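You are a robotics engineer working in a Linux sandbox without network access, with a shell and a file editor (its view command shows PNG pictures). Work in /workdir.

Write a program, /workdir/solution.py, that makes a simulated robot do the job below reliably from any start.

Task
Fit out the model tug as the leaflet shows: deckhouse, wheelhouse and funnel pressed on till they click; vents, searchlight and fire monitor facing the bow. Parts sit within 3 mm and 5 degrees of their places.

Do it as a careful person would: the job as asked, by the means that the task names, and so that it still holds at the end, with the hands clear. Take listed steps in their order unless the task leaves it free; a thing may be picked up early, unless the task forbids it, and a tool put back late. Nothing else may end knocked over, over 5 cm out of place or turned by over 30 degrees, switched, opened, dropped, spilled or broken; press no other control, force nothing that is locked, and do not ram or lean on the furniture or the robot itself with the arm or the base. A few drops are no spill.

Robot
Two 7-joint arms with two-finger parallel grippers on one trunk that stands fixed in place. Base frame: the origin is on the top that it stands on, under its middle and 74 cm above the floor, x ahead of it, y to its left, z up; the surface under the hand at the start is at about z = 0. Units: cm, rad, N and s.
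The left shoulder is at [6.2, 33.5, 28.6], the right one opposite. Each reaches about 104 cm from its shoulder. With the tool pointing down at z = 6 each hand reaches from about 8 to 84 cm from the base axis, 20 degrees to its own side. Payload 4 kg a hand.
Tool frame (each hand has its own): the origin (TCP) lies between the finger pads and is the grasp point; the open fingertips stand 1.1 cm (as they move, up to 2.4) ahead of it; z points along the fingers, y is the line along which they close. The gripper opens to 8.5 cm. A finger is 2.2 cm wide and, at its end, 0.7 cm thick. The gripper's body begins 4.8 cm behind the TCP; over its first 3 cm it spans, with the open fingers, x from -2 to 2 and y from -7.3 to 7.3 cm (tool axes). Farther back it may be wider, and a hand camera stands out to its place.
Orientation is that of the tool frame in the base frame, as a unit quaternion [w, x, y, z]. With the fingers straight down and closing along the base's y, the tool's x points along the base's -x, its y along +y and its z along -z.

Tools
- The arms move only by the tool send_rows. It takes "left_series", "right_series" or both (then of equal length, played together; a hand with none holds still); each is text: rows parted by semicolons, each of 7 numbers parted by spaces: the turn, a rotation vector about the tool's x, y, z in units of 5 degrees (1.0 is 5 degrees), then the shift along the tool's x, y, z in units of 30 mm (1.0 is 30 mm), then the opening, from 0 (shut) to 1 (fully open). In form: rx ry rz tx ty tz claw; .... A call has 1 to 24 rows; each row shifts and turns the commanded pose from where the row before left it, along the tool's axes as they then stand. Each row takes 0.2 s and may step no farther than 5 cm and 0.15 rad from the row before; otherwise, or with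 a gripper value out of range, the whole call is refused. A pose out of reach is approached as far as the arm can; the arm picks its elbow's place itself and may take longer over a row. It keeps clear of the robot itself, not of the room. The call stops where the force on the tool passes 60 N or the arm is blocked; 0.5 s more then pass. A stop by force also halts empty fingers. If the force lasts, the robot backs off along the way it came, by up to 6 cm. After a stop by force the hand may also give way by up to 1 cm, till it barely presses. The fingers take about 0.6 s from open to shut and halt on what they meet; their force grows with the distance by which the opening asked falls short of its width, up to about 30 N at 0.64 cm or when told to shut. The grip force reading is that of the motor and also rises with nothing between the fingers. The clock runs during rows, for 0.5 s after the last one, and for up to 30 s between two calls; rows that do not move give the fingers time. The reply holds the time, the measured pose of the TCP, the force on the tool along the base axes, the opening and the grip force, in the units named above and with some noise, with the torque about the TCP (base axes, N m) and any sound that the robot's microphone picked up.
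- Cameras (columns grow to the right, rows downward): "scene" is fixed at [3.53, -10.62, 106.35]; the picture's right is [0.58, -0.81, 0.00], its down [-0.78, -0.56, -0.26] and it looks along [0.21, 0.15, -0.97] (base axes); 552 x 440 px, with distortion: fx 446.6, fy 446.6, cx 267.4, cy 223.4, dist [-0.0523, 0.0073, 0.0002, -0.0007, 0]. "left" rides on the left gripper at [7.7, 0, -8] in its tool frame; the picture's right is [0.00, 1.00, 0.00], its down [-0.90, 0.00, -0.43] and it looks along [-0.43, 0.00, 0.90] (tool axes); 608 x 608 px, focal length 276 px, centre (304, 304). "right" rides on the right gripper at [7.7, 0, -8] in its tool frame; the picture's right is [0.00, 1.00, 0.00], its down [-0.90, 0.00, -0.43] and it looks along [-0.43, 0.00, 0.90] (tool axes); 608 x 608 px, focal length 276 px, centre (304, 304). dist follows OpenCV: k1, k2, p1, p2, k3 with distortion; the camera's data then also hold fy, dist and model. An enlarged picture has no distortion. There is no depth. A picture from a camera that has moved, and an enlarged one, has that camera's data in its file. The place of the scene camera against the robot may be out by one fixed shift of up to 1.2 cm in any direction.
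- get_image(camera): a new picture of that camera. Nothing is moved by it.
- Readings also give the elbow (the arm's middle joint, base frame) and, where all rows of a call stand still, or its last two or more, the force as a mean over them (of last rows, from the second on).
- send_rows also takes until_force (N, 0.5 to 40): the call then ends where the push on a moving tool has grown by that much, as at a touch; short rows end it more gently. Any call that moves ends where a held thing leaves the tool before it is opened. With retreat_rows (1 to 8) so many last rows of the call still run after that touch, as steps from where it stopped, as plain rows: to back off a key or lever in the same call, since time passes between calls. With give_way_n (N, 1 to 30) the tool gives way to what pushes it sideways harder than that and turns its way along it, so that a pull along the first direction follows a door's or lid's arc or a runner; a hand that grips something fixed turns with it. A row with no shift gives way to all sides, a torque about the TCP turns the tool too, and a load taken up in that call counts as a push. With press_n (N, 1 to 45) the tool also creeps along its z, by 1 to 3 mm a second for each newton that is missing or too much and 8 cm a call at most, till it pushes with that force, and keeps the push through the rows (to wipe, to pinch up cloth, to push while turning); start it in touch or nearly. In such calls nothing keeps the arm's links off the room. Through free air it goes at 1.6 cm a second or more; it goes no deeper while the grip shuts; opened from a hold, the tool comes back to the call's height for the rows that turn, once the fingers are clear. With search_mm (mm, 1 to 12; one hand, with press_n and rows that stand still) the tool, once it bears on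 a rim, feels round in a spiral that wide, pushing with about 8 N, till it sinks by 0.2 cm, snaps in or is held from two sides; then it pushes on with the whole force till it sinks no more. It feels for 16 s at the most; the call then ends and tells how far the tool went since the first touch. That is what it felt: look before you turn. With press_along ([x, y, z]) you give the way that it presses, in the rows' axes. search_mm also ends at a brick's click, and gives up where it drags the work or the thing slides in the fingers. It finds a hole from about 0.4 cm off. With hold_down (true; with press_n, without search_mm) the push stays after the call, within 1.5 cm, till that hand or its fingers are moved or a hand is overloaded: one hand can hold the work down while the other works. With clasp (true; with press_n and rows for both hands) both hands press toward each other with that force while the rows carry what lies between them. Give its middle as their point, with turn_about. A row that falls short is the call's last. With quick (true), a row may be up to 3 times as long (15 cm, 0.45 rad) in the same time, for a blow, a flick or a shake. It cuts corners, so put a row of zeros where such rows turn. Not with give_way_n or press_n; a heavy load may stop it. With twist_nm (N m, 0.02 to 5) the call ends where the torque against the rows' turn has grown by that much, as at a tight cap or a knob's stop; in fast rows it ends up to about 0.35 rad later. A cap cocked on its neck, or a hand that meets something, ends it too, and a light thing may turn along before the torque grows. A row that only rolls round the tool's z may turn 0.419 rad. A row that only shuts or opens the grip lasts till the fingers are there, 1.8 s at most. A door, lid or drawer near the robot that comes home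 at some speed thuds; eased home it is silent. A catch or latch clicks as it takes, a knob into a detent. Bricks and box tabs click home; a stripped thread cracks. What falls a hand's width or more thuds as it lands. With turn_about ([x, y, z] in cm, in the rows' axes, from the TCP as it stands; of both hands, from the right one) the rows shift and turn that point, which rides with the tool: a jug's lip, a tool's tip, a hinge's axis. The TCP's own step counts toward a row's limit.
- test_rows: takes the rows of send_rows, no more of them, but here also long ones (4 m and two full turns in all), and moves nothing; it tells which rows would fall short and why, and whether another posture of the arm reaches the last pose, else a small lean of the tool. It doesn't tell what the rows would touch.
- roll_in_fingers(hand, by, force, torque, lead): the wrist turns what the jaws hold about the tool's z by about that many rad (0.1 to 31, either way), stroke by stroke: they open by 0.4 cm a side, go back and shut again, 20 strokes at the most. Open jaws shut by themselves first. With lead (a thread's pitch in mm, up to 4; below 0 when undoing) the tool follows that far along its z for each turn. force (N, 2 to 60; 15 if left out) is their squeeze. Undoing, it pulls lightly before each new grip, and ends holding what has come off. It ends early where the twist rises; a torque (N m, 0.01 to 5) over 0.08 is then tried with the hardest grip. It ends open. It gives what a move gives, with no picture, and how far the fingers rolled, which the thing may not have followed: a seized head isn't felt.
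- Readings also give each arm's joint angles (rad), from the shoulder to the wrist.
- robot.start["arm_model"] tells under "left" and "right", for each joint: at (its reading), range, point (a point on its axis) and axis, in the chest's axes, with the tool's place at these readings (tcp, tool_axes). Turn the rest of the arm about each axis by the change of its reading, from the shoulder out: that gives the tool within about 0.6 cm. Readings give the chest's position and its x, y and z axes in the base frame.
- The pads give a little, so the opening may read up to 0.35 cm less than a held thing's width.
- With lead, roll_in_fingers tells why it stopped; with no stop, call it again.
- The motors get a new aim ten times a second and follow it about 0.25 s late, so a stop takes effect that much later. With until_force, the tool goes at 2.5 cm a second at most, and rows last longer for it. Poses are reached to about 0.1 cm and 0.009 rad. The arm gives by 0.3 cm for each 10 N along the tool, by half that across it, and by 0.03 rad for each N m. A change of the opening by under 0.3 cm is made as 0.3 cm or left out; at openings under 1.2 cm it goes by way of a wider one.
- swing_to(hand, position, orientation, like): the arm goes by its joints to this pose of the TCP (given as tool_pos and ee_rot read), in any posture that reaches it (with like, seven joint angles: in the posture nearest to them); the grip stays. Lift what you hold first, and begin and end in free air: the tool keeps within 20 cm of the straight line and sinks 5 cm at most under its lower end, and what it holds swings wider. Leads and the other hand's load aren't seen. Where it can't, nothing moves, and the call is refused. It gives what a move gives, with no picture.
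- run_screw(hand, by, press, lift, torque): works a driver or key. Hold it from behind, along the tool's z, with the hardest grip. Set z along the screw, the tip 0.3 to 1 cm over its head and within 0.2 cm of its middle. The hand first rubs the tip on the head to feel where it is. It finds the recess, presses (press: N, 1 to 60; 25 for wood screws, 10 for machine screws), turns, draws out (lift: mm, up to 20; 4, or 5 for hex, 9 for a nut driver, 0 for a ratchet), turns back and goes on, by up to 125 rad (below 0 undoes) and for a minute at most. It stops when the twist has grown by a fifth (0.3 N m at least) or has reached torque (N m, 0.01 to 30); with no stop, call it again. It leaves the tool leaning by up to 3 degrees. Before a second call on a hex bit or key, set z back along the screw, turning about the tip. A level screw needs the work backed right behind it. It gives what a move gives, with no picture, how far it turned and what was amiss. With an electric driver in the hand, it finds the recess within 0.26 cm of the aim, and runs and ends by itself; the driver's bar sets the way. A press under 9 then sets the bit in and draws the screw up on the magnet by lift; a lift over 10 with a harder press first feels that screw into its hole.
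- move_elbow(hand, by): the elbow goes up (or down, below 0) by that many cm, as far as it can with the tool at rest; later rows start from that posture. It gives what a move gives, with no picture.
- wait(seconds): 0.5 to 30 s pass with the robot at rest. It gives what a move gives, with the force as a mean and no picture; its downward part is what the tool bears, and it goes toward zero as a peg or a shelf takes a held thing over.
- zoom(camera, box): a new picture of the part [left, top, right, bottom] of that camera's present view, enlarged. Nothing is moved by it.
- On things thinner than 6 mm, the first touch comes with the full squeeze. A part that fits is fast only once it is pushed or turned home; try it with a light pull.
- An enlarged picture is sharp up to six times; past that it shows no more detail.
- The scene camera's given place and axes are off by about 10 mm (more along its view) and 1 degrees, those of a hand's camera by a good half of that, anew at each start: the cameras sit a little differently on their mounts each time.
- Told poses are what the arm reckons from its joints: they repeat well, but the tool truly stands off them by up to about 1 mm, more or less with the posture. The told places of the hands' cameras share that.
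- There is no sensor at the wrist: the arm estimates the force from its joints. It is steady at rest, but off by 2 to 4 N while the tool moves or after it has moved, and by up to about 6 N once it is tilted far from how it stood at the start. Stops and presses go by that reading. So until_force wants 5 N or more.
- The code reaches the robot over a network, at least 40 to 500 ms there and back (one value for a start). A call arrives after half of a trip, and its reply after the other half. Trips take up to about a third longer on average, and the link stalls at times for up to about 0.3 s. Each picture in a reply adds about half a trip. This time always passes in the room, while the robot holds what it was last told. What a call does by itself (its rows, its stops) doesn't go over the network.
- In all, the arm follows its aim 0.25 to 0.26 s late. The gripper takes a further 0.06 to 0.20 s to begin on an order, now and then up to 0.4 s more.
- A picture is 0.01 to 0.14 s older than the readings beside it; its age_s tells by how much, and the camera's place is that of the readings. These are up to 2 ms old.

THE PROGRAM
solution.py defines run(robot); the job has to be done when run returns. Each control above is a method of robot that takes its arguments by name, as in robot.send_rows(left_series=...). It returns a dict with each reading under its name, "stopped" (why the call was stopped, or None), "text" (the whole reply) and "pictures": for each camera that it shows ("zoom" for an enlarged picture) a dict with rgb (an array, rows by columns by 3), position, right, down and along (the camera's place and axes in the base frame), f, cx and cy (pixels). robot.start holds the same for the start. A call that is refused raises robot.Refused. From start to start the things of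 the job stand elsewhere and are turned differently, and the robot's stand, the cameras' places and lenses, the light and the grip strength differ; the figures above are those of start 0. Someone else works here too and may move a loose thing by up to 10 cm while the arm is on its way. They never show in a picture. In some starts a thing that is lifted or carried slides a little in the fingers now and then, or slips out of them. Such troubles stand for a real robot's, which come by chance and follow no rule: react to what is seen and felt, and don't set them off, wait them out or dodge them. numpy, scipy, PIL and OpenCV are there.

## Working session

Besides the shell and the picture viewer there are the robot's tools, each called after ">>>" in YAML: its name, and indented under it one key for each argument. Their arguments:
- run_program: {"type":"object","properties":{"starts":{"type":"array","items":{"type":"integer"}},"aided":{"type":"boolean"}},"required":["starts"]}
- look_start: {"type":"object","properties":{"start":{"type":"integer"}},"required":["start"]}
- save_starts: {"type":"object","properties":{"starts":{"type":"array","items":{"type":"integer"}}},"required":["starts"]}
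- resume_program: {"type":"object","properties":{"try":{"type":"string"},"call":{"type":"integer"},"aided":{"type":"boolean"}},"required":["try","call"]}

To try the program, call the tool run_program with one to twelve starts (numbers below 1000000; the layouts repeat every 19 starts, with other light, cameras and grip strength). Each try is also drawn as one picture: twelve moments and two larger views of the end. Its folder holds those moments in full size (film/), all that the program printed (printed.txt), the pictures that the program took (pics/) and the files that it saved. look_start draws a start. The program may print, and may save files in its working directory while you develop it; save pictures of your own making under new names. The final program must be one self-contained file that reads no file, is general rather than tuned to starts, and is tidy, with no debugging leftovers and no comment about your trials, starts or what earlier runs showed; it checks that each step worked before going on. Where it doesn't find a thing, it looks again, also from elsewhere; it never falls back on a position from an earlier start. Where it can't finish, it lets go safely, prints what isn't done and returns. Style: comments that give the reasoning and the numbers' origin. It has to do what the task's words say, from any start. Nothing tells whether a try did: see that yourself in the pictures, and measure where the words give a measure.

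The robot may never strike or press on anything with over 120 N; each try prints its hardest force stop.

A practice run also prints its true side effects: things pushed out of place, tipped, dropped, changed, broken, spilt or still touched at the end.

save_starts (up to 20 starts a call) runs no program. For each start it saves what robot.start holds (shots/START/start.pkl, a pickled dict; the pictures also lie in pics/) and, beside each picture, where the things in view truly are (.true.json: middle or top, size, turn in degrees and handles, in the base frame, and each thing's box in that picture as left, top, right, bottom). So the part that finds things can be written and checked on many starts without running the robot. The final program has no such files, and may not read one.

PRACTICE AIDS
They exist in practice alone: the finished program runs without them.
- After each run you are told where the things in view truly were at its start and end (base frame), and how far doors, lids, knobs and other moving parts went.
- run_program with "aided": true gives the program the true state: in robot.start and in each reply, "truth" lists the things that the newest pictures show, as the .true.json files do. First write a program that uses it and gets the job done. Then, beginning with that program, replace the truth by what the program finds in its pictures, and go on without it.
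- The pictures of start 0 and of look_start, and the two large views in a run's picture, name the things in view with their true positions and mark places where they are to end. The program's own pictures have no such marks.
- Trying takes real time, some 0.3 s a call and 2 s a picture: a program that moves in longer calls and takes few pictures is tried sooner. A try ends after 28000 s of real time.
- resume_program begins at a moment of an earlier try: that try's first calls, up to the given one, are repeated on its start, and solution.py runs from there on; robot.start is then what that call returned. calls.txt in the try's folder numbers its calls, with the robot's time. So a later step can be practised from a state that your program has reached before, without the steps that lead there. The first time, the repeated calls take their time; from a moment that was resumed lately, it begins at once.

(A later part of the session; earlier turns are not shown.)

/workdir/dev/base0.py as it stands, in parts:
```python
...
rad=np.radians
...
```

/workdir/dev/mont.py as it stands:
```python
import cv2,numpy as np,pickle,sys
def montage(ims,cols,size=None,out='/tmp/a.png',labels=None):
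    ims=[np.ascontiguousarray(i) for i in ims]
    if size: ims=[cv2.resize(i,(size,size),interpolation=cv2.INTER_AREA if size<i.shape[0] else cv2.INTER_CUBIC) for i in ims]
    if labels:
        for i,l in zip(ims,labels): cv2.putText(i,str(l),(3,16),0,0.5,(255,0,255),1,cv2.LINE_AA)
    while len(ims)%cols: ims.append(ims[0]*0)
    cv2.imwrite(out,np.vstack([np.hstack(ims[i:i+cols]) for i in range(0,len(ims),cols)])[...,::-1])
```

```bash
cd /workdir; grep -h "^begin\|^end" runs/005*/printed.txt; head -30 runs/005_start11/printed.txt | cut -c1-170;  python3 -c "
import sys;sys.path.insert(0,'dev')
from mont import *
S=pickle.load(open('runs/005_start15/shots.pkl','rb'))
l=[(i,S[i]) for i in range(12)]
montage([(255*(s['rgb'][::-1,::-1]/255)**.6).astype('u1') for i,s in l],4,480,'/tmp/a.png',[str(i)+' '+s['tag'] for i,s in l])
"
```

```text
begin 1798070386.816407
end 1798070532.4185457
begin 1798070386.7922776
end 1798070542.6315897
begin 1798070386.816407
swing right [ 40. -33.  30.] [ 0.   -0.04 -0.03] [-0.    0.1   0.    1.78 -0.    1.26  1.57] [-0.09  0.01 -0.1  -0.01  0.01  0.   -0.01] None 3.5 2.6
swing left [32.  8. 22.] [ 0.    0.   -0.01] [ 0.76  0.23  0.    1.9  -0.    1.01  0.29] [-0.02  0.   -0.03 -0.    0.01 -0.   -0.01] None 10.6 4.2
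[0, 0, 0] 1 0 {} 1.1s [0.01 0.01 0.  ] [ 0.04 -0.16 -0.26] [2.1, 0.6, -2.0] 8.51 0.0 11.3 None
[0, 0, 0] 1 5 {} 1.0s [0.01 0.01 0.  ] [ 0.2  -0.11 -0.26] [2.2, 0.8, -2.1] 8.51 0.1 13.2 None
[0.05, 0, 0] 1 0 {} 0.6s [0.01 0.01 0.  ] [ 0.2  -0.11 -0.26] [2.1, 0.7, -2.2] 8.51 0.1 13.9 None
[0.05, 0, 0] 1 0 {} 0.6s [0.1  0.   0.02] [ 0.04 -0.16 -0.26] [2.0, 0.8, -2.3] 8.51 0.2 14.8 None
[0.02, 0, 0] 1 0 {} 0.5s [0.09 0.   0.  ] [ 0.2  -0.11 -0.26] [2.0, 0.8, -2.3] 8.51 0.0 15.6 None
[-0.12, 0, 0] 1 0 {} 1.0s [ 0.01  0.01 -0.02] [ 0.2  -0.11 -0.26] [2.2, 0.3, -1.6] 8.51 0.1 16.4 None
[0, 0.05, 0] 1 0 {} 0.5s [ 0.02  0.01 -0.01] [ 0.04 -0.16 -0.26] [2.0, 0.4, -2.0] 8.51 0.2 17.2 None
[0, 0.05, 0] 1 0 {} 0.5s [ 0.05  0.11 -0.02] [ 0.2  -0.11 -0.26] [1.9, 0.1, -1.8] 8.51 0.0 18.0 None
[0, -0.1, 0] 1 0 {} 0.5s [0.01 0.02 0.01] [ 0.04 -0.16 -0.26] [2.4, 0.9, -1.5] 8.51 0.1 18.8 None
[0, 0, 0.05] 1 0 {} 0.5s [0.  0.  0.1] [ 0.2  -0.11 -0.26] [1.9, 0.7, -2.0] 8.51 0.0 19.6 None
[0, 0, -0.05] 1 0 {} 0.6s [-0.01  0.02 -0.02] [ 0.2  -0.11 -0.26] [2.0, 0.7, -1.5] 8.51 0.0 20.4 None
[0, 0, 0] 1 0 {} 0.5s [-0.01  0.02 -0.01] [ 0.04 -0.16 -0.26] [2.2, 0.6, -1.6] 8.51 0.0 21.2 None
[0, 0, -2] 4 0 {} 1.5s [-0.01  0.03 -2.05] [ 0.2  -0.11 -0.26] [1.2, 0.1, 0.1] 8.51 0.0 22.6 None
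[0, 0, 0] 1 3 {} 0.8s [ 0.    0.03 -2.01] [ 0.04 -0.16 -0.26] [1.2, -0.1, 0.3] 8.51 0.1 24.0 None
[0, 0, 0] 1 3 {} 0.8s [ 0.    0.03 -2.01] [ 0.2  -0.11 -0.26] [1.2, -0.2, 0.1] 8.51 0.0 25.4 None
[0, 0, 2] 4 0 {} 0.8s [-0.04  0.03 -0.01] [ 0.04 -0.16 -0.26] [0.4, -0.6, -1.0] 8.51 0.1 26.8 None
[0, 0, 0] 1 3 {} 1.3s [-0.04  0.03 -0.04] [ 0.2  -0.11 -0.26] [0.4, -0.5, -1.1] 8.51 0.1 28.2 None
[0, 0, -2] 16 0 {'until_force': 8} 2.1s [-0.02 -0.03 -2.05] [ 0.2  -0.11 -0.26] [0.8, -0.5, 0.2] 8.51 0.0 32.0 None
[0, 0, 0] 1 3 {} 1.4s [-0.02 -0.03 -2.03] [ 0.04 -0.16 -0.26] [0.9, -0.6, 0.2] 8.51 0.0 33.4 None
[0, 0, 2] 16 0 {} 2.1s [0.02 0.02 0.01] [ 0.04 -0.16 -0.26] [0.5, -0.2, -1.7] 8.51 0.1 37.2 None
[0, 0, 0] 1 3 {} 1.3s [ 0.01  0.03 -0.02] [ 0.2  -0.11 -0.26] [0.5, -0.3, -1.7] 8.51 0.0 38.6 None
[4, 0, 0] 2 0 {} 0.8s [ 3.97  0.   -0.03] [ 0.1  -0.06 -0.26] [0.8, 0.0, -0.7] 8.51 0.0 39.6 None
[0, 0, 0] 1 3 {} 1.2s [3.98 0.05 0.  ] [ 0.04 -0.16 -0.26] [0.8, 0.2, -0.9] 8.51 0.1 41.0 None
[-4, 0, 0] 2 0 {} 0.7s [-0.02 -0.03  0.02] [ 0.14 -0.21 -0.26] [2.2, 0.1, -0.3] 8.51 0.0 42.0 None
[0, 0, 0] 1 3 {} 0.8s [-0.01 -0.01 -0.01] [ 0.2  -0.11 -0.26] [2.6, 0.3, -0.1] 8.51 0.1 43.4 None
wait [-0.01 -0.01 -0.01] [ 0.2  -0.11 -0.26] [2.5, 0.2, -0.1] 8.51 0.0 46.0 None
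time_s: 46.0
```

View /tmp/a.png

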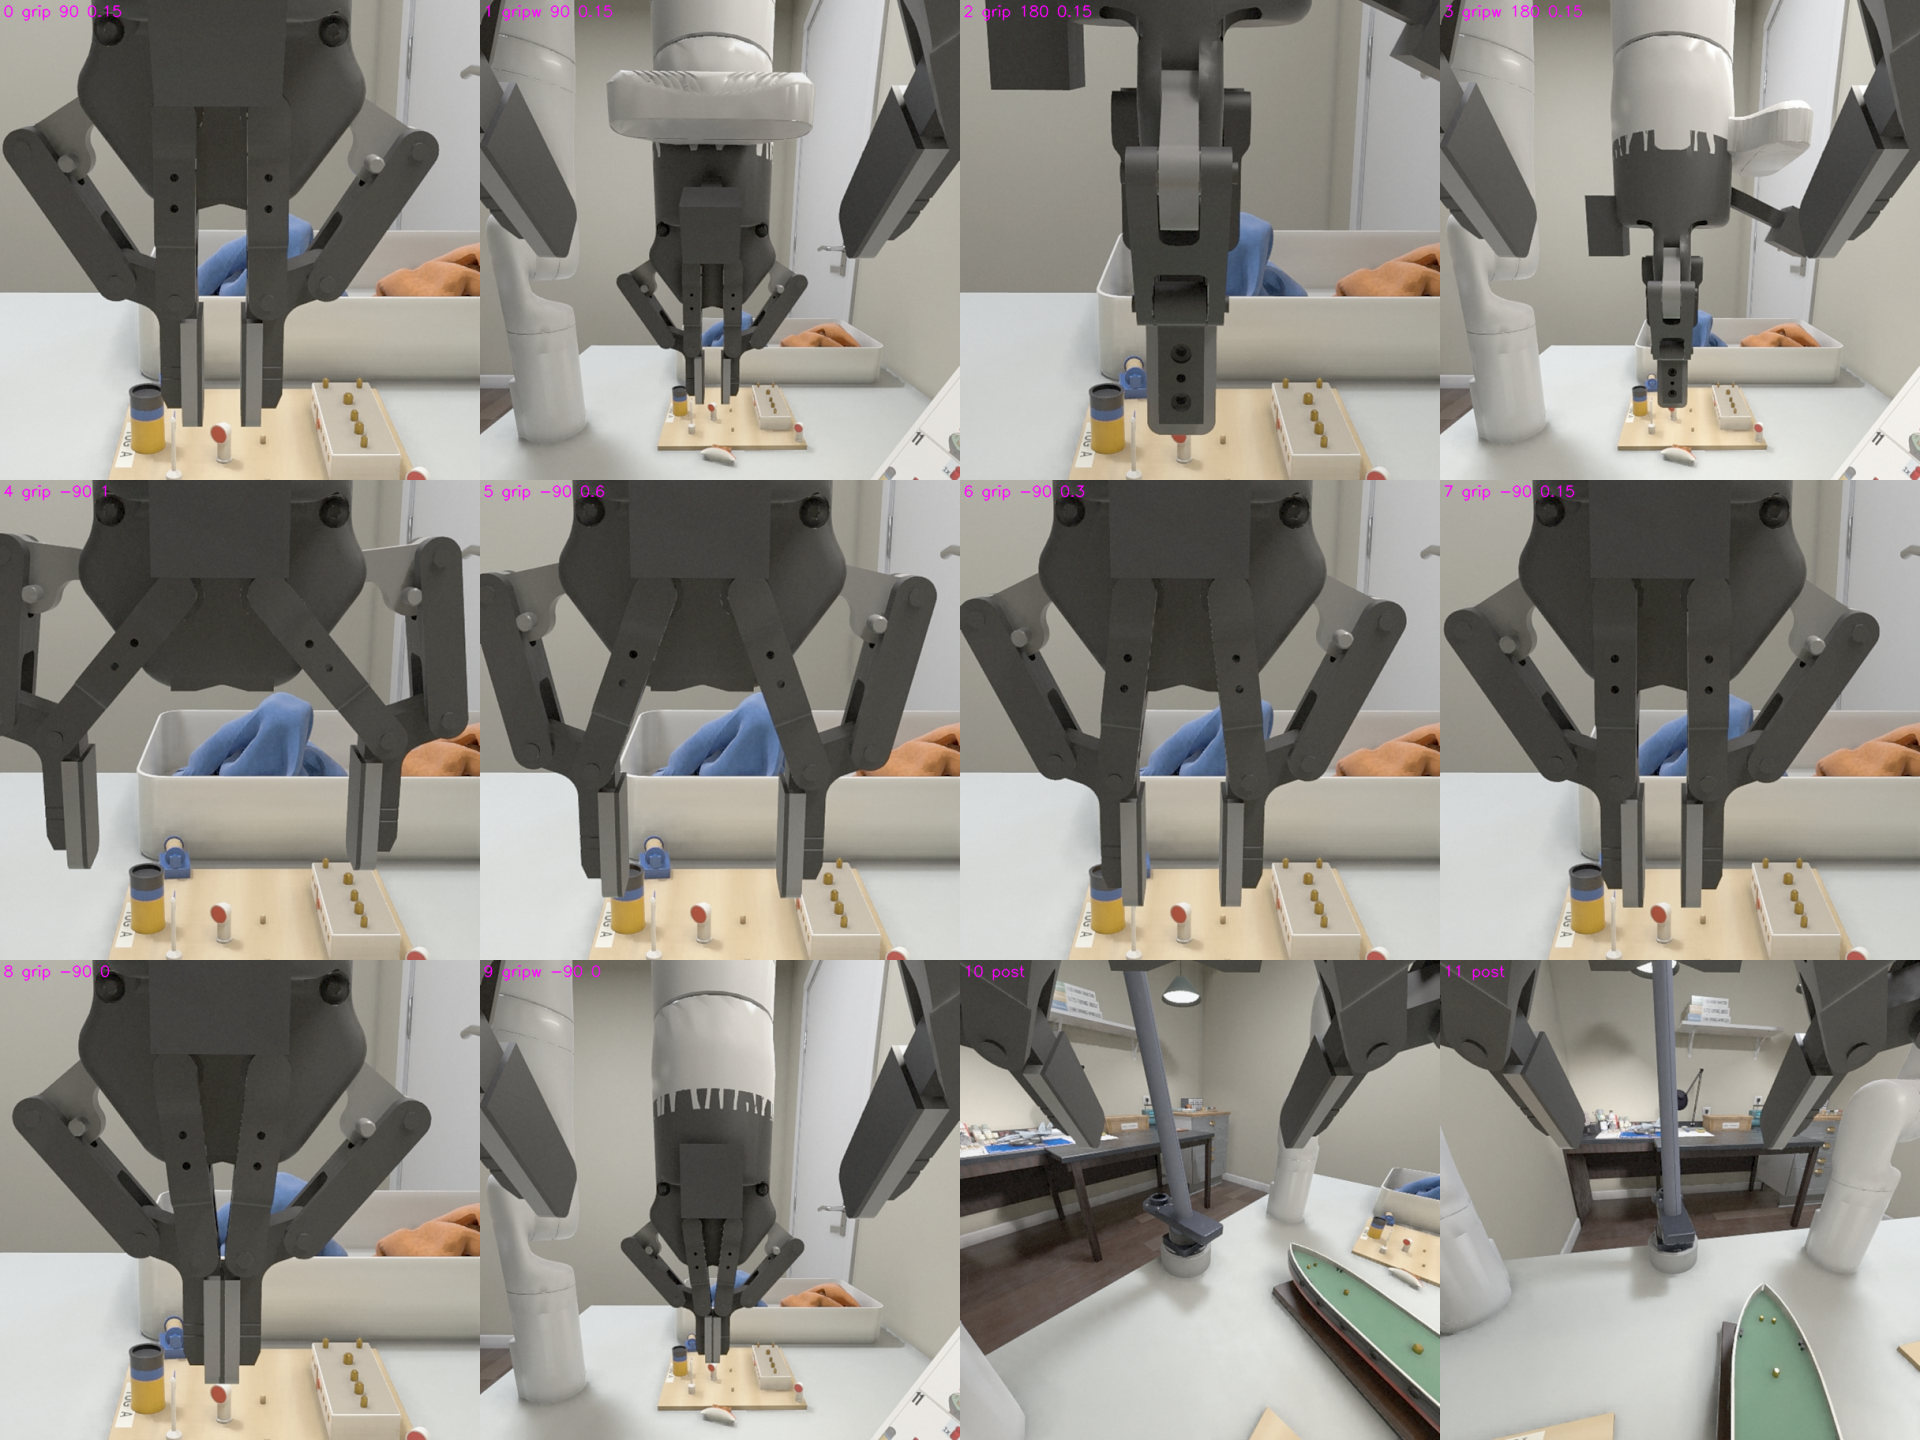

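```bash
mkdir -p /workdir/dev/src; cd /workdir/dev; cat > src/10_geometry.py <<'E'
import cv2
import numpy as np
from scipy.spatial import ConvexHull, cKDTree
from scipy.spatial.transform import Rotation

# ---------------------------------------------------------------- poses
# A pose is a 4 x 4 matrix. Lengths are in cm and angles in rad.

X, Y, Z = np.eye(3)
DEG = np.pi / 180
inv, norm = np.linalg.inv, np.linalg.norm


def shift(vector):
    pose = np.eye(4)
    pose[:3, 3] = vector
    return pose


def turn(rotation_vector):
    pose = np.eye(4)
    pose[:3, :3] = cv2.Rodrigues(np.array(rotation_vector, float))[0]
    return pose


def frame(x, y, z, origin=(0, 0, 0)):
    pose = np.eye(4)
    pose[:3] = np.column_stack([x, y, z, origin])
    return pose


def apply(pose, points):
    return points @ pose[:3, :3].T + pose[:3, 3]


def unit(vectors):
    return vectors / np.maximum(norm(vectors, axis=-1, keepdims=True), 1e-9)


def angle(a, b):
    return float(np.arccos(np.clip(unit(a) @ unit(b), -1, 1)))


def turn_between(first, second):
    """The rotation vector, in base axes, that takes the first pose's axes to the second's."""
    return Rotation.from_matrix(second[:3, :3] @ first[:3, :3].T).as_rotvec()


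def tip_onto(a, b):
    """The smallest turn that takes the direction a to the direction b."""
    axis = np.cross(a, b)
    if norm(axis) < 1e-6:
        axis = np.cross(a, X if abs(a[0]) < 0.9 else Y)
    return turn(unit(axis) * angle(a, b))


def about(point, rotation):
    return shift(point) @ rotation @ shift(-np.asarray(point))


def nudged(pose, step, pivot=(0, 0, 0)):
    """The pose shifted by step[:3] and turned by step[3:] about a pivot, all in its own axes."""
    change = turn(step[3:6])
    change[:3, 3] = step[:3] + pivot - change[:3, :3] @ pivot
    return pose @ change


def directions(count):
    """Directions spread evenly over the sphere, on a golden-angle spiral."""
    z = 1 - (2 * np.arange(count) + 1) / count
    around = np.arange(count) * np.pi * (3 - np.sqrt(5))
    return np.column_stack([np.sqrt(1 - z * z) * np.cos(around), np.sqrt(1 - z * z) * np.sin(around), z])


def grid(*axes):
    return np.stack(np.meshgrid(*axes, indexing="ij"), -1).reshape(-1, len(axes)).astype(float)


# ---------------------------------------------------------------- shapes
# A shape is a union of convex solids, each given by its colour and its corner points.

def box(x, y, z, rounding=0.0):
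    """Corner points of a box. A span is (low, high), or one number for +-number."""
    spans = np.array([(-s, s) if np.isscalar(s) else s for s in (x, y, z)], float)
    if not rounding:
        return grid(*spans)
    ball = unit(grid(*[(-1, -0.41, 0, 0.41, 1)] * 3)) * rounding
    return (grid(*(spans + [rounding, -rounding]))[:, None] + ball).reshape(-1, 3)


def turned(profile, at=(0, 0, 0), axis=Z, sides=24):
    """Points of a solid of revolution. The profile lists (radius, distance along the axis)."""
    around = np.arange(sides) * 2 * np.pi / sides
    points = np.array([(r * np.cos(a), r * np.sin(a), h) for r, h in profile for a in around])
    return apply(shift(at) @ tip_onto(Z, np.array(axis, float)), points)


def rod(start, end, radius, sides=24):
    along = np.subtract(end, start)
    return turned([(radius, 0), (radius, norm(along))], start, along, sides)


def both_sides(solids):
    """The solids together with their mirror images in the plane y = 0."""
    return solids + [(colour, points * [1, -1, 1]) for colour, points in solids]


class Shape:
    """What a thing looks like and what room it takes, in its own frame.

    Solids whose colour is None only take room and hide what is behind them; lines are extra
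    polylines along which a picture shows an edge.
    """

    def __init__(self, solids, spacing=0.1, lines=()):
        hulls = [ConvexHull(points) for _, points in solids]
        faces = [np.unique(hull.equations.round(5), axis=0) for hull in hulls]
        self.spacing = spacing
        self.planes = np.vstack(faces).astype(np.float32)
        self.plane_counts = np.array([len(f) for f in faces])
        self.solid_centres = np.array([(hull.min_bound + hull.max_bound) / 2 for hull in hulls])
        self.solid_radii = np.array([norm(hull.points - centre, axis=1).max()
                                     for hull, centre in zip(hulls, self.solid_centres)])
        points = np.vstack([hull.points[hull.vertices] for hull in hulls])
        self.corners = points[ConvexHull(points).vertices]
        self.centre = (points.min(0) + points.max(0)) / 2
        self.radius = norm(points - self.centre, axis=1).max()

        edges = [self._edge_samples(hull) for hull, (colour, _) in zip(hulls, solids) if colour]
        edges += [self._line_samples(np.array(line[:-1], float), np.array(line[1:], float),
                                     np.zeros((len(line) - 1, 6))) for line in lines]
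        edges = np.vstack(edges + [np.zeros((0, 13))])
        self.edges = edges[self.distance(edges[:, :3]) > -0.015]

        skins = [self._skin_samples(hull) for hull in hulls]
        colours = np.repeat([COLOUR_NAMES.index(c) if c else -1 for c, _ in solids], [len(s) for s in skins])
        skin = np.vstack(skins)
        outer = self.distance(skin[:, :3] + 0.01 * skin[:, 3:]) > 0
        self.skin, self.skin_normals, self.skin_colours = skin[outer, :3], skin[outer, 3:], colours[outer]
        cloud = np.vstack([points, self.edges[:, :3], self.skin])
        self.cloud = cloud[np.unique(np.round(cloud / (2 * spacing)), axis=0, return_index=True)[1]]
        self.templates = None

    def _line_samples(self, starts, ends, normals):
        """Rows of point, tangent, the two faces' normals and the length that the row stands for."""
        lengths = norm(ends - starts, axis=1)
        counts = np.maximum(np.round(lengths / self.spacing), 1).astype(int)
        line = np.repeat(np.arange(len(counts)), counts)
        share = (np.arange(len(line)) - (np.cumsum(counts) - counts)[line] + 0.5) / counts[line]
        along = (ends - starts)[line]
        return np.column_stack([starts[line] + share[:, None] * along, unit(along), normals[line],
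                                (lengths / counts)[line]])

    def _edge_samples(self, hull):
        face, corner = np.nonzero(hull.neighbors > np.arange(len(hull.neighbors))[:, None])
        normals = np.hstack([hull.equations[face, :3], hull.equations[hull.neighbors[face, corner], :3]])
        bent = (normals[:, :3] * normals[:, 3:]).sum(1) < 0.99999
        starts, ends = (hull.points[hull.simplices[face, (corner + k) % 3]] for k in (1, 2))
        return self._line_samples(starts[bent], ends[bent], normals[bent])

    def _skin_samples(self, hull):
        """Rows of point and normal, spread evenly over a solid."""
        triangles = hull.points[hull.simplices]
        areas = norm(np.cross(triangles[:, 1] - triangles[:, 0], triangles[:, 2] - triangles[:, 0]), axis=1) / 2
        count = int(areas.sum() / self.spacing ** 2) + 1
        face = np.searchsorted(np.cumsum(areas), (np.arange(count) + 0.5) / count * areas.sum())
        weights = np.random.default_rng(0).dirichlet([1, 1, 1], count)
        return np.hstack([(triangles[face] * weights[:, :, None]).sum(1), hull.equations[face, :3]])

    def _planes_of(self, chosen):
        counts = self.plane_counts[chosen]
        return self.planes[np.repeat(chosen, self.plane_counts)], np.cumsum(counts) - counts

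    def distance(self, points, limit=3.0):
        """How far points lie outside the shape (below 0: inside), up to a limit; never too much."""
        result = np.full(len(points), limit)
        ends = np.cumsum(self.plane_counts)
        for centre, radius, end, count in zip(self.solid_centres, self.solid_radii, ends, self.plane_counts):
            near = np.flatnonzero(((points - centre) ** 2).sum(1) < (radius + limit) ** 2)
            if len(near):
                planes = self.planes[end - count:end]
                result[near] = np.minimum(result[near], (points[near] @ planes[:, :3].T + planes[:, 3]).max(1))
        return result

    def hides(self, points, eye, grow=-0.012):
        """Which points the shape hides from an eye. It is shrunk a little, so as not to hide its own skin."""
        rays = unit(points - eye)
        centres = self.solid_centres - eye
        miss = (centres ** 2).sum(1) - (rays @ centres.T) ** 2
        near = miss < (self.solid_radii + 2 * max(grow, 0)) ** 2
        hidden, tested = np.zeros(len(points), bool), near.any(1)
        if tested.any():
            planes, firsts = self._planes_of(near.any(0))
            outside = (planes[:, :3] @ eye + planes[:, 3] - grow).astype(np.float32)
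            approach = (eye - points[tested]).astype(np.float32) @ planes[:, :3].T + np.float32(1e-12)
            crossing = outside / approach
            enter = np.maximum.reduceat(np.where(approach > 0, crossing, 0), firsts, axis=1)
            leave = np.minimum.reduceat(np.where(approach > 0, 1, crossing), firsts, axis=1)
            hidden[tested] = (np.maximum(enter, 0) < np.minimum(leave, 1)).any(1)
        return hidden

    def outline(self, eye, count):
        """Up to count points on the edges that an eye sees, their tangents, and those edges' length."""
        points, first, second = self.edges[:, :3], self.edges[:, 6:9], self.edges[:, 9:12]
        facing = [((eye - points) * normal).sum(1) >= 0 for normal in (first, second)]
        crease = (first * second).sum(1) < np.cos(38 * DEG)
        edges = self.edges[(facing[0] != facing[1]) | (crease & facing[0])]
        # Drawn by the length that the eye sees, so that edges seen end-on count for little.
        lengths = np.cumsum(edges[:, 12] * norm(np.cross(edges[:, 3:6], unit(eye - edges[:, :3])), axis=1))
        edges = edges[np.searchsorted(lengths, (np.arange(count) + 0.5) / count * lengths[-1])]
        edges = edges[~self.hides(edges[:, :3], eye)]
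        return edges[:, :3], edges[:, 3:6], lengths[-1] * len(edges) / count

    def face(self, eye, count):
        """Up to count points on the skin that an eye sees, and their colours."""
        seen = np.maximum((self.skin_normals * unit(eye - self.skin)).sum(1), 0) * (self.skin_colours >= 0)
        areas = np.cumsum(seen)
        chosen = np.searchsorted(areas, (np.arange(count) + 0.5) / count * areas[-1])
        chosen = chosen[~self.hides(self.skin[chosen], eye)]
        return self.skin[chosen], self.skin_colours[chosen]


E
cat > src/30_view.py <<'E'
# ---------------------------------------------------------------- pictures

# Lightness and two colour differences. The latter weigh more, since shadows hardly change them.
OPPONENT = np.array([[0.33, 0.34, 0.33], [0.8, -0.8, 0], [0.35, 0.35, -0.7]], np.float32)


class View:
    """A picture of a hand camera, with what is known to stand in it."""

    def __init__(self, picture, mount_error=np.eye(4)):
        self.rgb = np.asarray(picture["rgb"], np.float32)
        self.f = picture["f"]
        # The told centre counts from the picture's corner, an array from its first pixel's middle.
        self.centre = np.array([picture["cx"], picture["cy"]]) - 0.5
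        along = unit(np.array(picture["along"], float))
        right = unit(np.cross(picture["down"], along))
        self.told = frame(right, np.cross(along, right), along, picture["position"])
        self.camera = self.told @ mount_error
        self.screens = []  # (shape, pose) of what may hide other things
        self._slopes, self.maps = {}, {}

    def pixels(self, points):
        """Columns and rows of points that are given in the camera's frame."""
        return self.centre + self.f * points[..., :2] / np.maximum(points[..., 2:], 0.5)

    def project(self, points):
        return self.pixels(apply(inv(self.camera), points))

    def shows(self, points, apart_from=None):
        """Which points of the base frame are in the picture and behind none of its screens."""
        pixels = self.project(points)
        shown = ((pixels > 3) & (pixels < np.array(self.rgb.shape[1::-1]) - 4)).all(1)
        for shape, pose in self.screens:
            if shape is not apart_from and shown.any():
                back = inv(pose)
                shown[shown] = ~shape.hides(apply(back, points[shown]), apply(back, self.camera[:3, 3]), -0.06)
        return shown

    def slopes(self, blur):
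        """Slopes of the opponent channels along columns and rows, scaled to a step's height, and the lightness."""
        if blur not in self._slopes:
            smooth = cv2.GaussianBlur(self.rgb @ OPPONENT.T, (0, 0), blur)
            scale = np.hypot(blur, 1) * np.sqrt(2 * np.pi) / 8
            self._slopes[blur] = (cv2.Sobel(smooth, -1, 1, 0, scale=scale), cv2.Sobel(smooth, -1, 0, 1, scale=scale),
                                  smooth[..., 0].copy())
        return self._slopes[blur]


def sample(image, pixels):
    return cv2.remap(image, pixels.astype(np.float32), None, cv2.INTER_LINEAR, borderMode=cv2.BORDER_REPLICATE)


class EdgeMatch:
    """The edges that a picture has across a shape's outline, within a reach (cm) of it."""

    def __init__(self, shape, view, in_camera, reach, count=300):
        points, tangents, length = shape.outline(inv(in_camera)[:3, 3], count)
        shown = view.shows(apply(view.camera @ in_camera, points), shape)
        self.view, self.points = view, points[shown]
        self.share = shown.sum() / max(len(shown), 1)
        self.length = length * self.share
        if not self.length:
            return
        seen = apply(in_camera, self.points)
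        self.origins = view.pixels(seen)
        along = unit(view.pixels(seen + 0.01 * tangents[shown] @ in_camera[:3, :3].T) - self.origins)
        self.normals = along[:, ::-1] * [1, -1]
        self.scale = view.f / max(np.median(seen[:, 2]), 1)  # pixels in a cm
        self.reach = max(reach * self.scale, 4)
        blur = min((1, 2, 3.5), key=lambda b: abs(b - self.reach / 12))
        steps = np.linspace(-self.reach, self.reach, 2 * int(np.clip(1.5 * self.reach / blur, 8, 30)) + 1)
        lines = self.origins[:, None] + steps[:, None] * self.normals[:, None]
        by_column, by_row, light = (sample(image, lines) for image in view.slopes(blur))
        across, lengthwise = (norm(by_column * d[:, None, :1] + by_row * d[:, None, 1:], axis=2)
                              for d in (self.normals, along))
        before, here, after = across[:, :-2], across[:, 1:-1], across[:, 2:]
        # An edge counts where it runs the outline's way; a step of 8 % of the lightness counts half.
        contrast = (np.maximum(across ** 2 - 5 * lengthwise ** 2, 0) / (0.08 * (light + 20)) ** 2)[:, 1:-1]
        strength = contrast / (1 + contrast) * ((here > before) & (here >= after))
        strength *= np.sqrt(here / (across.max(1, keepdims=True) + 1e-6))
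        places = steps[1:-1] + (steps[1] - steps[0]) * (after - before) / np.maximum(2 * (2 * here - before - after), 1e-6)
        best = np.argsort(-strength, axis=1)[:, :3]
        self.strengths = np.take_along_axis(strength, best, 1)
        self.places = np.take_along_axis(places, best, 1) * (self.strengths > 0)

    def offsets(self, in_camera):
        """How far, in pixels, the outline's points have gone along their normals in another pose."""
        return ((self.view.pixels(apply(in_camera, self.points)) - self.origins) * self.normals).sum(1)

    def pull(self, offsets, width):
        """For each point: the way to the edges within about a width (pixels), and how much is there."""
        gaps = self.places - offsets[:, None]
        weights = self.strengths * np.exp(-0.5 * (gaps / width) ** 2)
        return (weights * gaps).sum(1) / (weights.sum(1) + 1e-9), weights.sum(1)


def fit(pairs, place, spread, reaches, count=300):
    """Find the numbers x that lay shapes' outlines on the pictures' edges.

    pairs lists (shape, view); place(x) gives each shape's pose in its view's camera; spread
    tells how far each number is expected to be from 0. The search narrows through reaches (cm).
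    """
    spread = np.asarray(spread, float)
    x = np.zeros(len(spread))
    for reach in reaches:
        poses = place(x)
        tried = [place(x + 1e-4 * step) for step in np.eye(len(x))]
        matches = []
        for i, (shape, view) in enumerate(pairs):
            match = EdgeMatch(shape, view, poses[i], reach, count)
            if match.length:
                matches.append((match, np.column_stack([match.offsets(t[i]) for t in tried]) / 1e-4))
        change = np.zeros(len(x))
        for narrowing in (0.6, 0.5, 0.4, 0.3, 0.25, 0.2):
            normal, right = np.diag(spread ** -2), -(x + change) / spread ** 2
            for match, slopes in matches:
                gaps, found = match.pull(slopes @ change, narrowing * match.reach)
                # Neighbouring points err together: a whole outline counts as 100 measurements.
                weights = found / (found + 0.3) * 100 / count / (narrowing * match.reach) ** 2
                normal = normal + slopes.T @ (slopes * weights[:, None])
                right = right + slopes.T @ (weights * gaps)
            change += np.linalg.solve(normal, right)
        x = x + change
    return x


E
cat > tools.py <<'E'
import sys,glob,pickle,json,time,os
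sys.path.insert(0,'/workdir/dev')
from mont import montage
def load(*skip):
    g=sys._getframe(1).f_globals
    for f in sorted(glob.glob('/workdir/dev/src/*.py')):
        if not any(s in f for s in skip): exec(compile(open(f).read(),f,'exec'),g)
    exec(compile(open('/workdir/dev/draw.py').read(),'draw.py','exec'),g)
    g['np'].set_printoptions(suppress=True,linewidth=200,precision=3)
E
cat > draw.py <<'E'
def overlay(view,items,crop=True,size=400,n=500,gamma=0.8,pad=1.15):
    im=(255*(view.rgb/255)**gamma).astype('u1')
    if crop:
        s,T=items[0]; uv=view.project(apply(T,s.corners)); c=(uv.min(0)+uv.max(0))/2; h=(uv.max(0)-uv.min(0)).max()/2*pad+4
    else: c=np.array([303.5,303.5]); h=304
    k=-size/2/h; M=np.array([[k,0,size/2-k*c[0]],[0,k,size/2-k*c[1]]])
    im=cv2.warpAffine(im,M,(size,size),flags=cv2.INTER_CUBIC)
    for s,T in items:
        if not len(s.edges) or not n: continue
        P=s.outline(apply(inv(T),view.camera[:3,3]),n)[0]; P=apply(T,P); P=P[view.shows(P,s)]
        for u in np.round(view.project(P)*k+M[:,2]).astype(int):
            if 0<=u[0]<size and 0<=u[1]<size: im[u[1],u[0]]=(0,255,255)
    return im
E
cat > cal0.py <<'E'
from tools import *
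COLOUR_NAMES=['wood','white','brown','black']
load()
S=pickle.load(open('../runs/003_start7/shots.pkl','rb'))
board=Shape([('wood',box(10,11,(0,.9)))],0.4)
dh=Shape([('white',box(6,2.3,(0,2.4)))],0.2)
wh=Shape([('white',box(1.9,1.9,(0,2.4)))],0.2)
for s in S:
    for t in s['truth'] or []:
        if 'wheelhouse board' in t['name']: tb=t
print(tb)
out={}
ims=[]
for side,items in (('left',[(board,shift([33.9,30.9,0])@turn(Z*-92*DEG)),(dh,shift([40.9,30.8,.9])@turn(Z*-92*DEG))]),('right',[(board,shift([*tb['centre'][:2],0])@turn(Z*tb['yaw']*DEG)),(wh,shift([40.9,-18.5,.9])@turn(Z*-147*DEG))])):
    V=[View(s) for s in S if s['side']==side and s['tag'].startswith('wide ')]
    pairs=[(s,v) for s,T in items for v in V]
    def place(x): return [inv(nudged(v.told,x))@nudged(T,x[6+6*i:]) for i,(s,T) in enumerate(items) for v in V]
    x=fit(pairs,place,[1,1,1,.02,.02,.02]+[.05,.05,.01,.001,.001,.01]*2,[3,2,2,1.5,1,1,.5,.5,.3,.3])
    print(side,x); out[side]=nudged(np.eye(4),x)
    for v in V:
        v.camera=v.told@out[side]; ims.append(overlay(v,[(s,nudged(T,x[6+6*i:])) for i,(s,T) in enumerate(items)],size=380))
montage(ims,5)
pickle.dump(out,open('cal7.pkl','wb'))
E
python3 cal0.py
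```

```text
{'name': 'wheelhouse board', 'centre': [34.8, -25.0, 0.8], 'size': [20.0, 22.0, 1.6], 'yaw': -90.0, 'tilt': 0, 'foot_top_z': [0.0, 1.6]}
left [ 0.021  0.477  1.155  0.007 -0.01  -0.003 -0.129  0.    -0.005  0.     0.     0.005 -0.045  0.057  0.011 -0.001  0.     0.004]
right [ 0.214  0.398  0.321 -0.006  0.004  0.003  0.06  -0.09   0.001  0.001 -0.     0.002  0.055 -0.031  0.004  0.001 -0.    -0.004]
```

View /tmp/a.png

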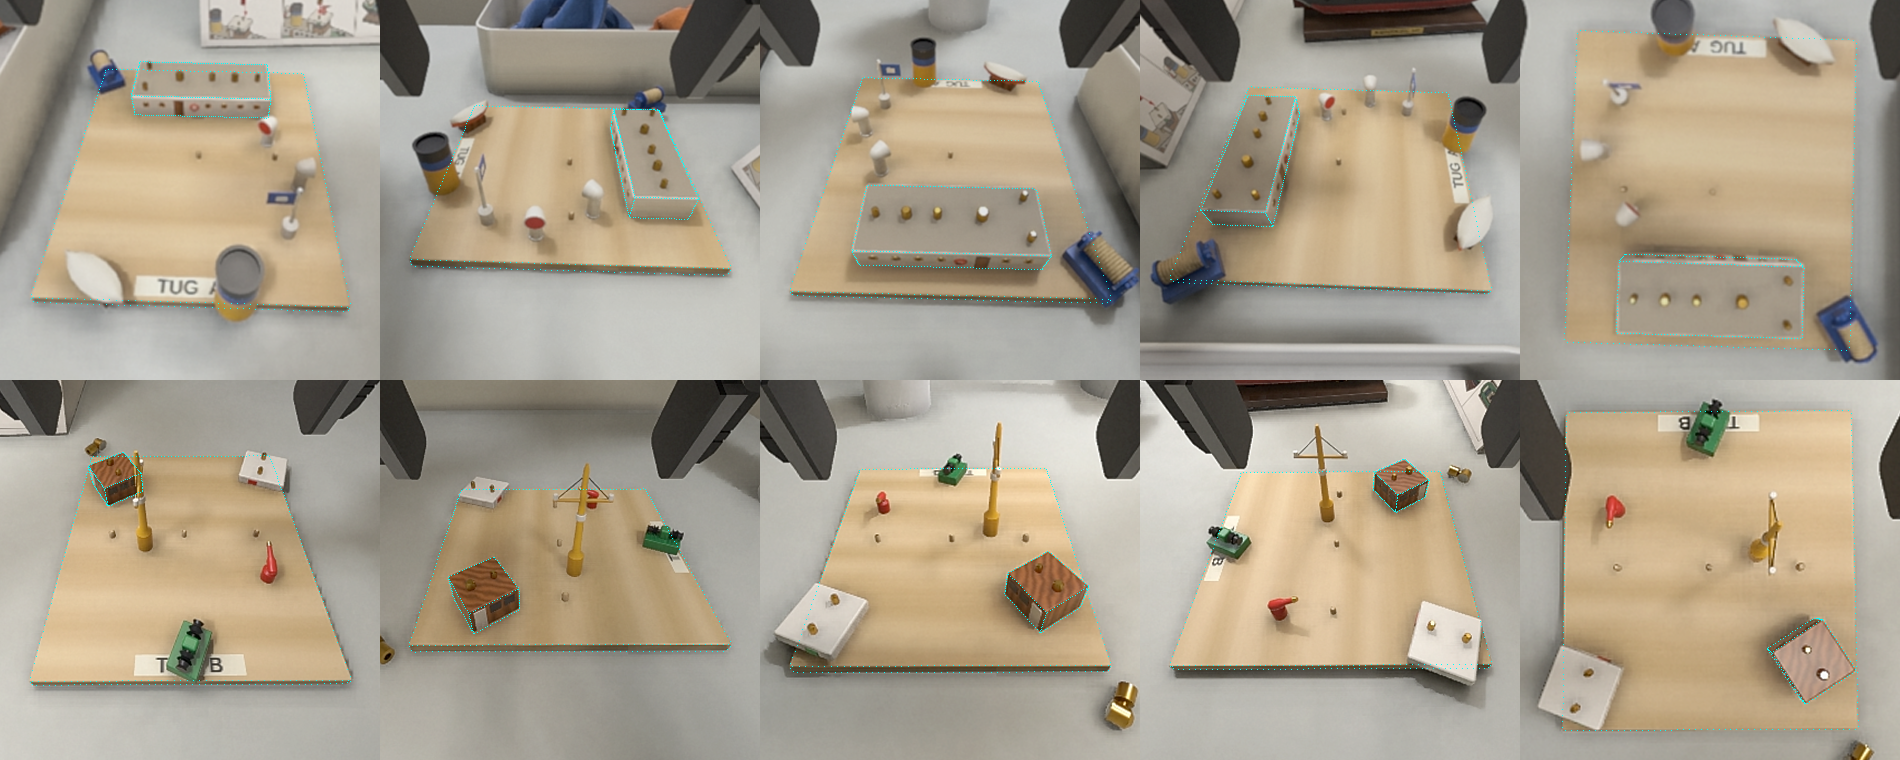

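```bash
cd /workdir/dev; cat >> draw.py <<'E'
def rectify(view,T,u,v,o,ur,vr,size=470,step=0.5):
    sc=size/max(ur[1]-ur[0],vr[1]-vr[0])
    a=ur[0]+np.arange(size)/sc; b=vr[1]-np.arange(size)/sc
    P=np.array(o)+a[None,:,None]*np.array(u)+b[:,None,None]*np.array(v)
    im=cv2.remap(view.rgb,view.project(apply(T,P)).astype('f4'),None,cv2.INTER_CUBIC)
    im=(255*(im.clip(0,255)/255)**.7).astype('u1'); g=im.copy()
    for t in np.arange(np.ceil(ur[0]/step),a[-1]/step)*step: x=int(round((t-ur[0])*sc)); g[:,x:x+1]=(0,255,255)
    for t in np.arange(np.ceil(b[-1]/step),vr[1]/step)*step: y=int(round((vr[1]-t)*sc)); g[y:y+1]=(0,255,255)
    im=(im*.7+g*.3).astype('u1')
    for t in np.arange(np.ceil(ur[0]/step/2),a[-1]/step/2)*step*2: cv2.putText(im,f'{t:g}',(int((t-ur[0])*sc)+1,size-3),0,.4,(255,255,0),1,cv2.LINE_AA)
    for t in np.arange(np.ceil(b[-1]/step/2),vr[1]/step/2)*step*2: cv2.putText(im,f'{t:g}',(1,int((vr[1]-t)*sc)-1),0,.4,(255,255,0),1,cv2.LINE_AA)
    return im
E
cat > meas.py <<'E'
from tools import *
COLOUR_NAMES=['wood','white','brown','black']
load('20_')
S=pickle.load(open('../runs/003_start7/shots.pkl','rb')); C=pickle.load(open('cal7.pkl','rb'))
V=[View(s,C[s['side']]) for s in S]
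def T(x,y,z,yaw): return shift([x,y,z])@turn(Z*yaw*DEG)
ims=[];lab=[]
def r(i,t,u,v,o,ur,vr,step=.5,size=470): ims.append(rectify(V[i],t,u,v,o,ur,vr,size,step)); lab.append(str(i)+S[i]['tag'][:14]+str(np.round(o,1)))
if __name__=='__main__':
    vent=T(31.2,23.2,.9,-90); r(18,vent,X,Z,[0,0,0],(-2,2),(-.5,3.5))
    r(21,T(27.5,25.2,.9,-92),X,Z,[0,0,0],(-3,3),(-.5,5.7))
    r(84,T(31.3,-31.3,.9,1),X,Z,[0,0,0],(-2,2),(-.5,3.5))
    r(71,T(33.8,-21.7,.9,89),Y,Z,[0,0,0],(-5,5),(-.5,10.5))
    r(23,T(23.1,28.4,.9,0),Y,Z,[0,0,0],(-3,3),(-.5,6))
    r(76,T(48,-15.1,0,0),X,Y,[0,0,.58],(-2,2),(-2,2))
    w=T(25.4,-25,.9,-113); r(93,w,X,Y,[0,0,1.45],(-2,2),(-2,2)); r(72,w,Y,Z,[0,0,0],(-2,2),(-1,3))
    w=T(43.4,40.2,.9,120); r(27,w,X,Y,[0,0,1.85],(-2.3,2.3),(-2.3,2.3)); r(3,w,X,Z,[0,1.65,0],(-2,2),(-.5,3.5))
    w=T(23.8,37,.9,144); r(36,w,X,Y,[0,0,1.8],(-2.8,2.8),(-2.8,2.8)); r(12,w,Y,Z,[0,0,0],(-2.8,2.8),(-1.5,4.1))
    w=T(42.7,-33.5,.9,69); r(82,w,X,Y,[0,0,1.8],(-3,3),(-3,3)); r(61,w,X,Z,[0,2.2,0],(-2.8,2.8),(-1.5,4.1))
    w=T(40.9,-18.5,.9,-147); r(73,w,X,Z,[0,-1.9,0],(-2.3,2.3),(-.5,4.1)); r(66,w,Y,Z,[1.9,0,0],(-2.3,2.3),(-.5,4.1))
    montage(ims,4,labels=lab)
    ims.clear();lab.clear()
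    w=T(40.9,30.8,.9,-92); r(38,w,X,Y,[0,0,3.1],(-6.5,6.5),(-6.5,3),.5,900); r(6,w,X,Z,[0,-2.3,0],(-6.5,6.5),(-6.5,4),.5,900)
    w=T(28,4.5,0,-173); r(57,w,X,Y,[0,0,6.8],(-15.5,0),(-5,3.),.5,900);  r(59,w,X,Y,[0,0,6.8],(0,15.5),(-5,3.),.5,900)
    r(45,w,X,Z,[0,0,0],(-15.5,0),(-5,9.),.5,900);  r(47,w,X,Z,[0,0,0],(0,15.5),(-5,9.),.5,900)
    montage([i[:450] for i in ims],2,labels=lab,out='/tmp/b.png')
E
python3 meas.py
```

```text
(no output)
```

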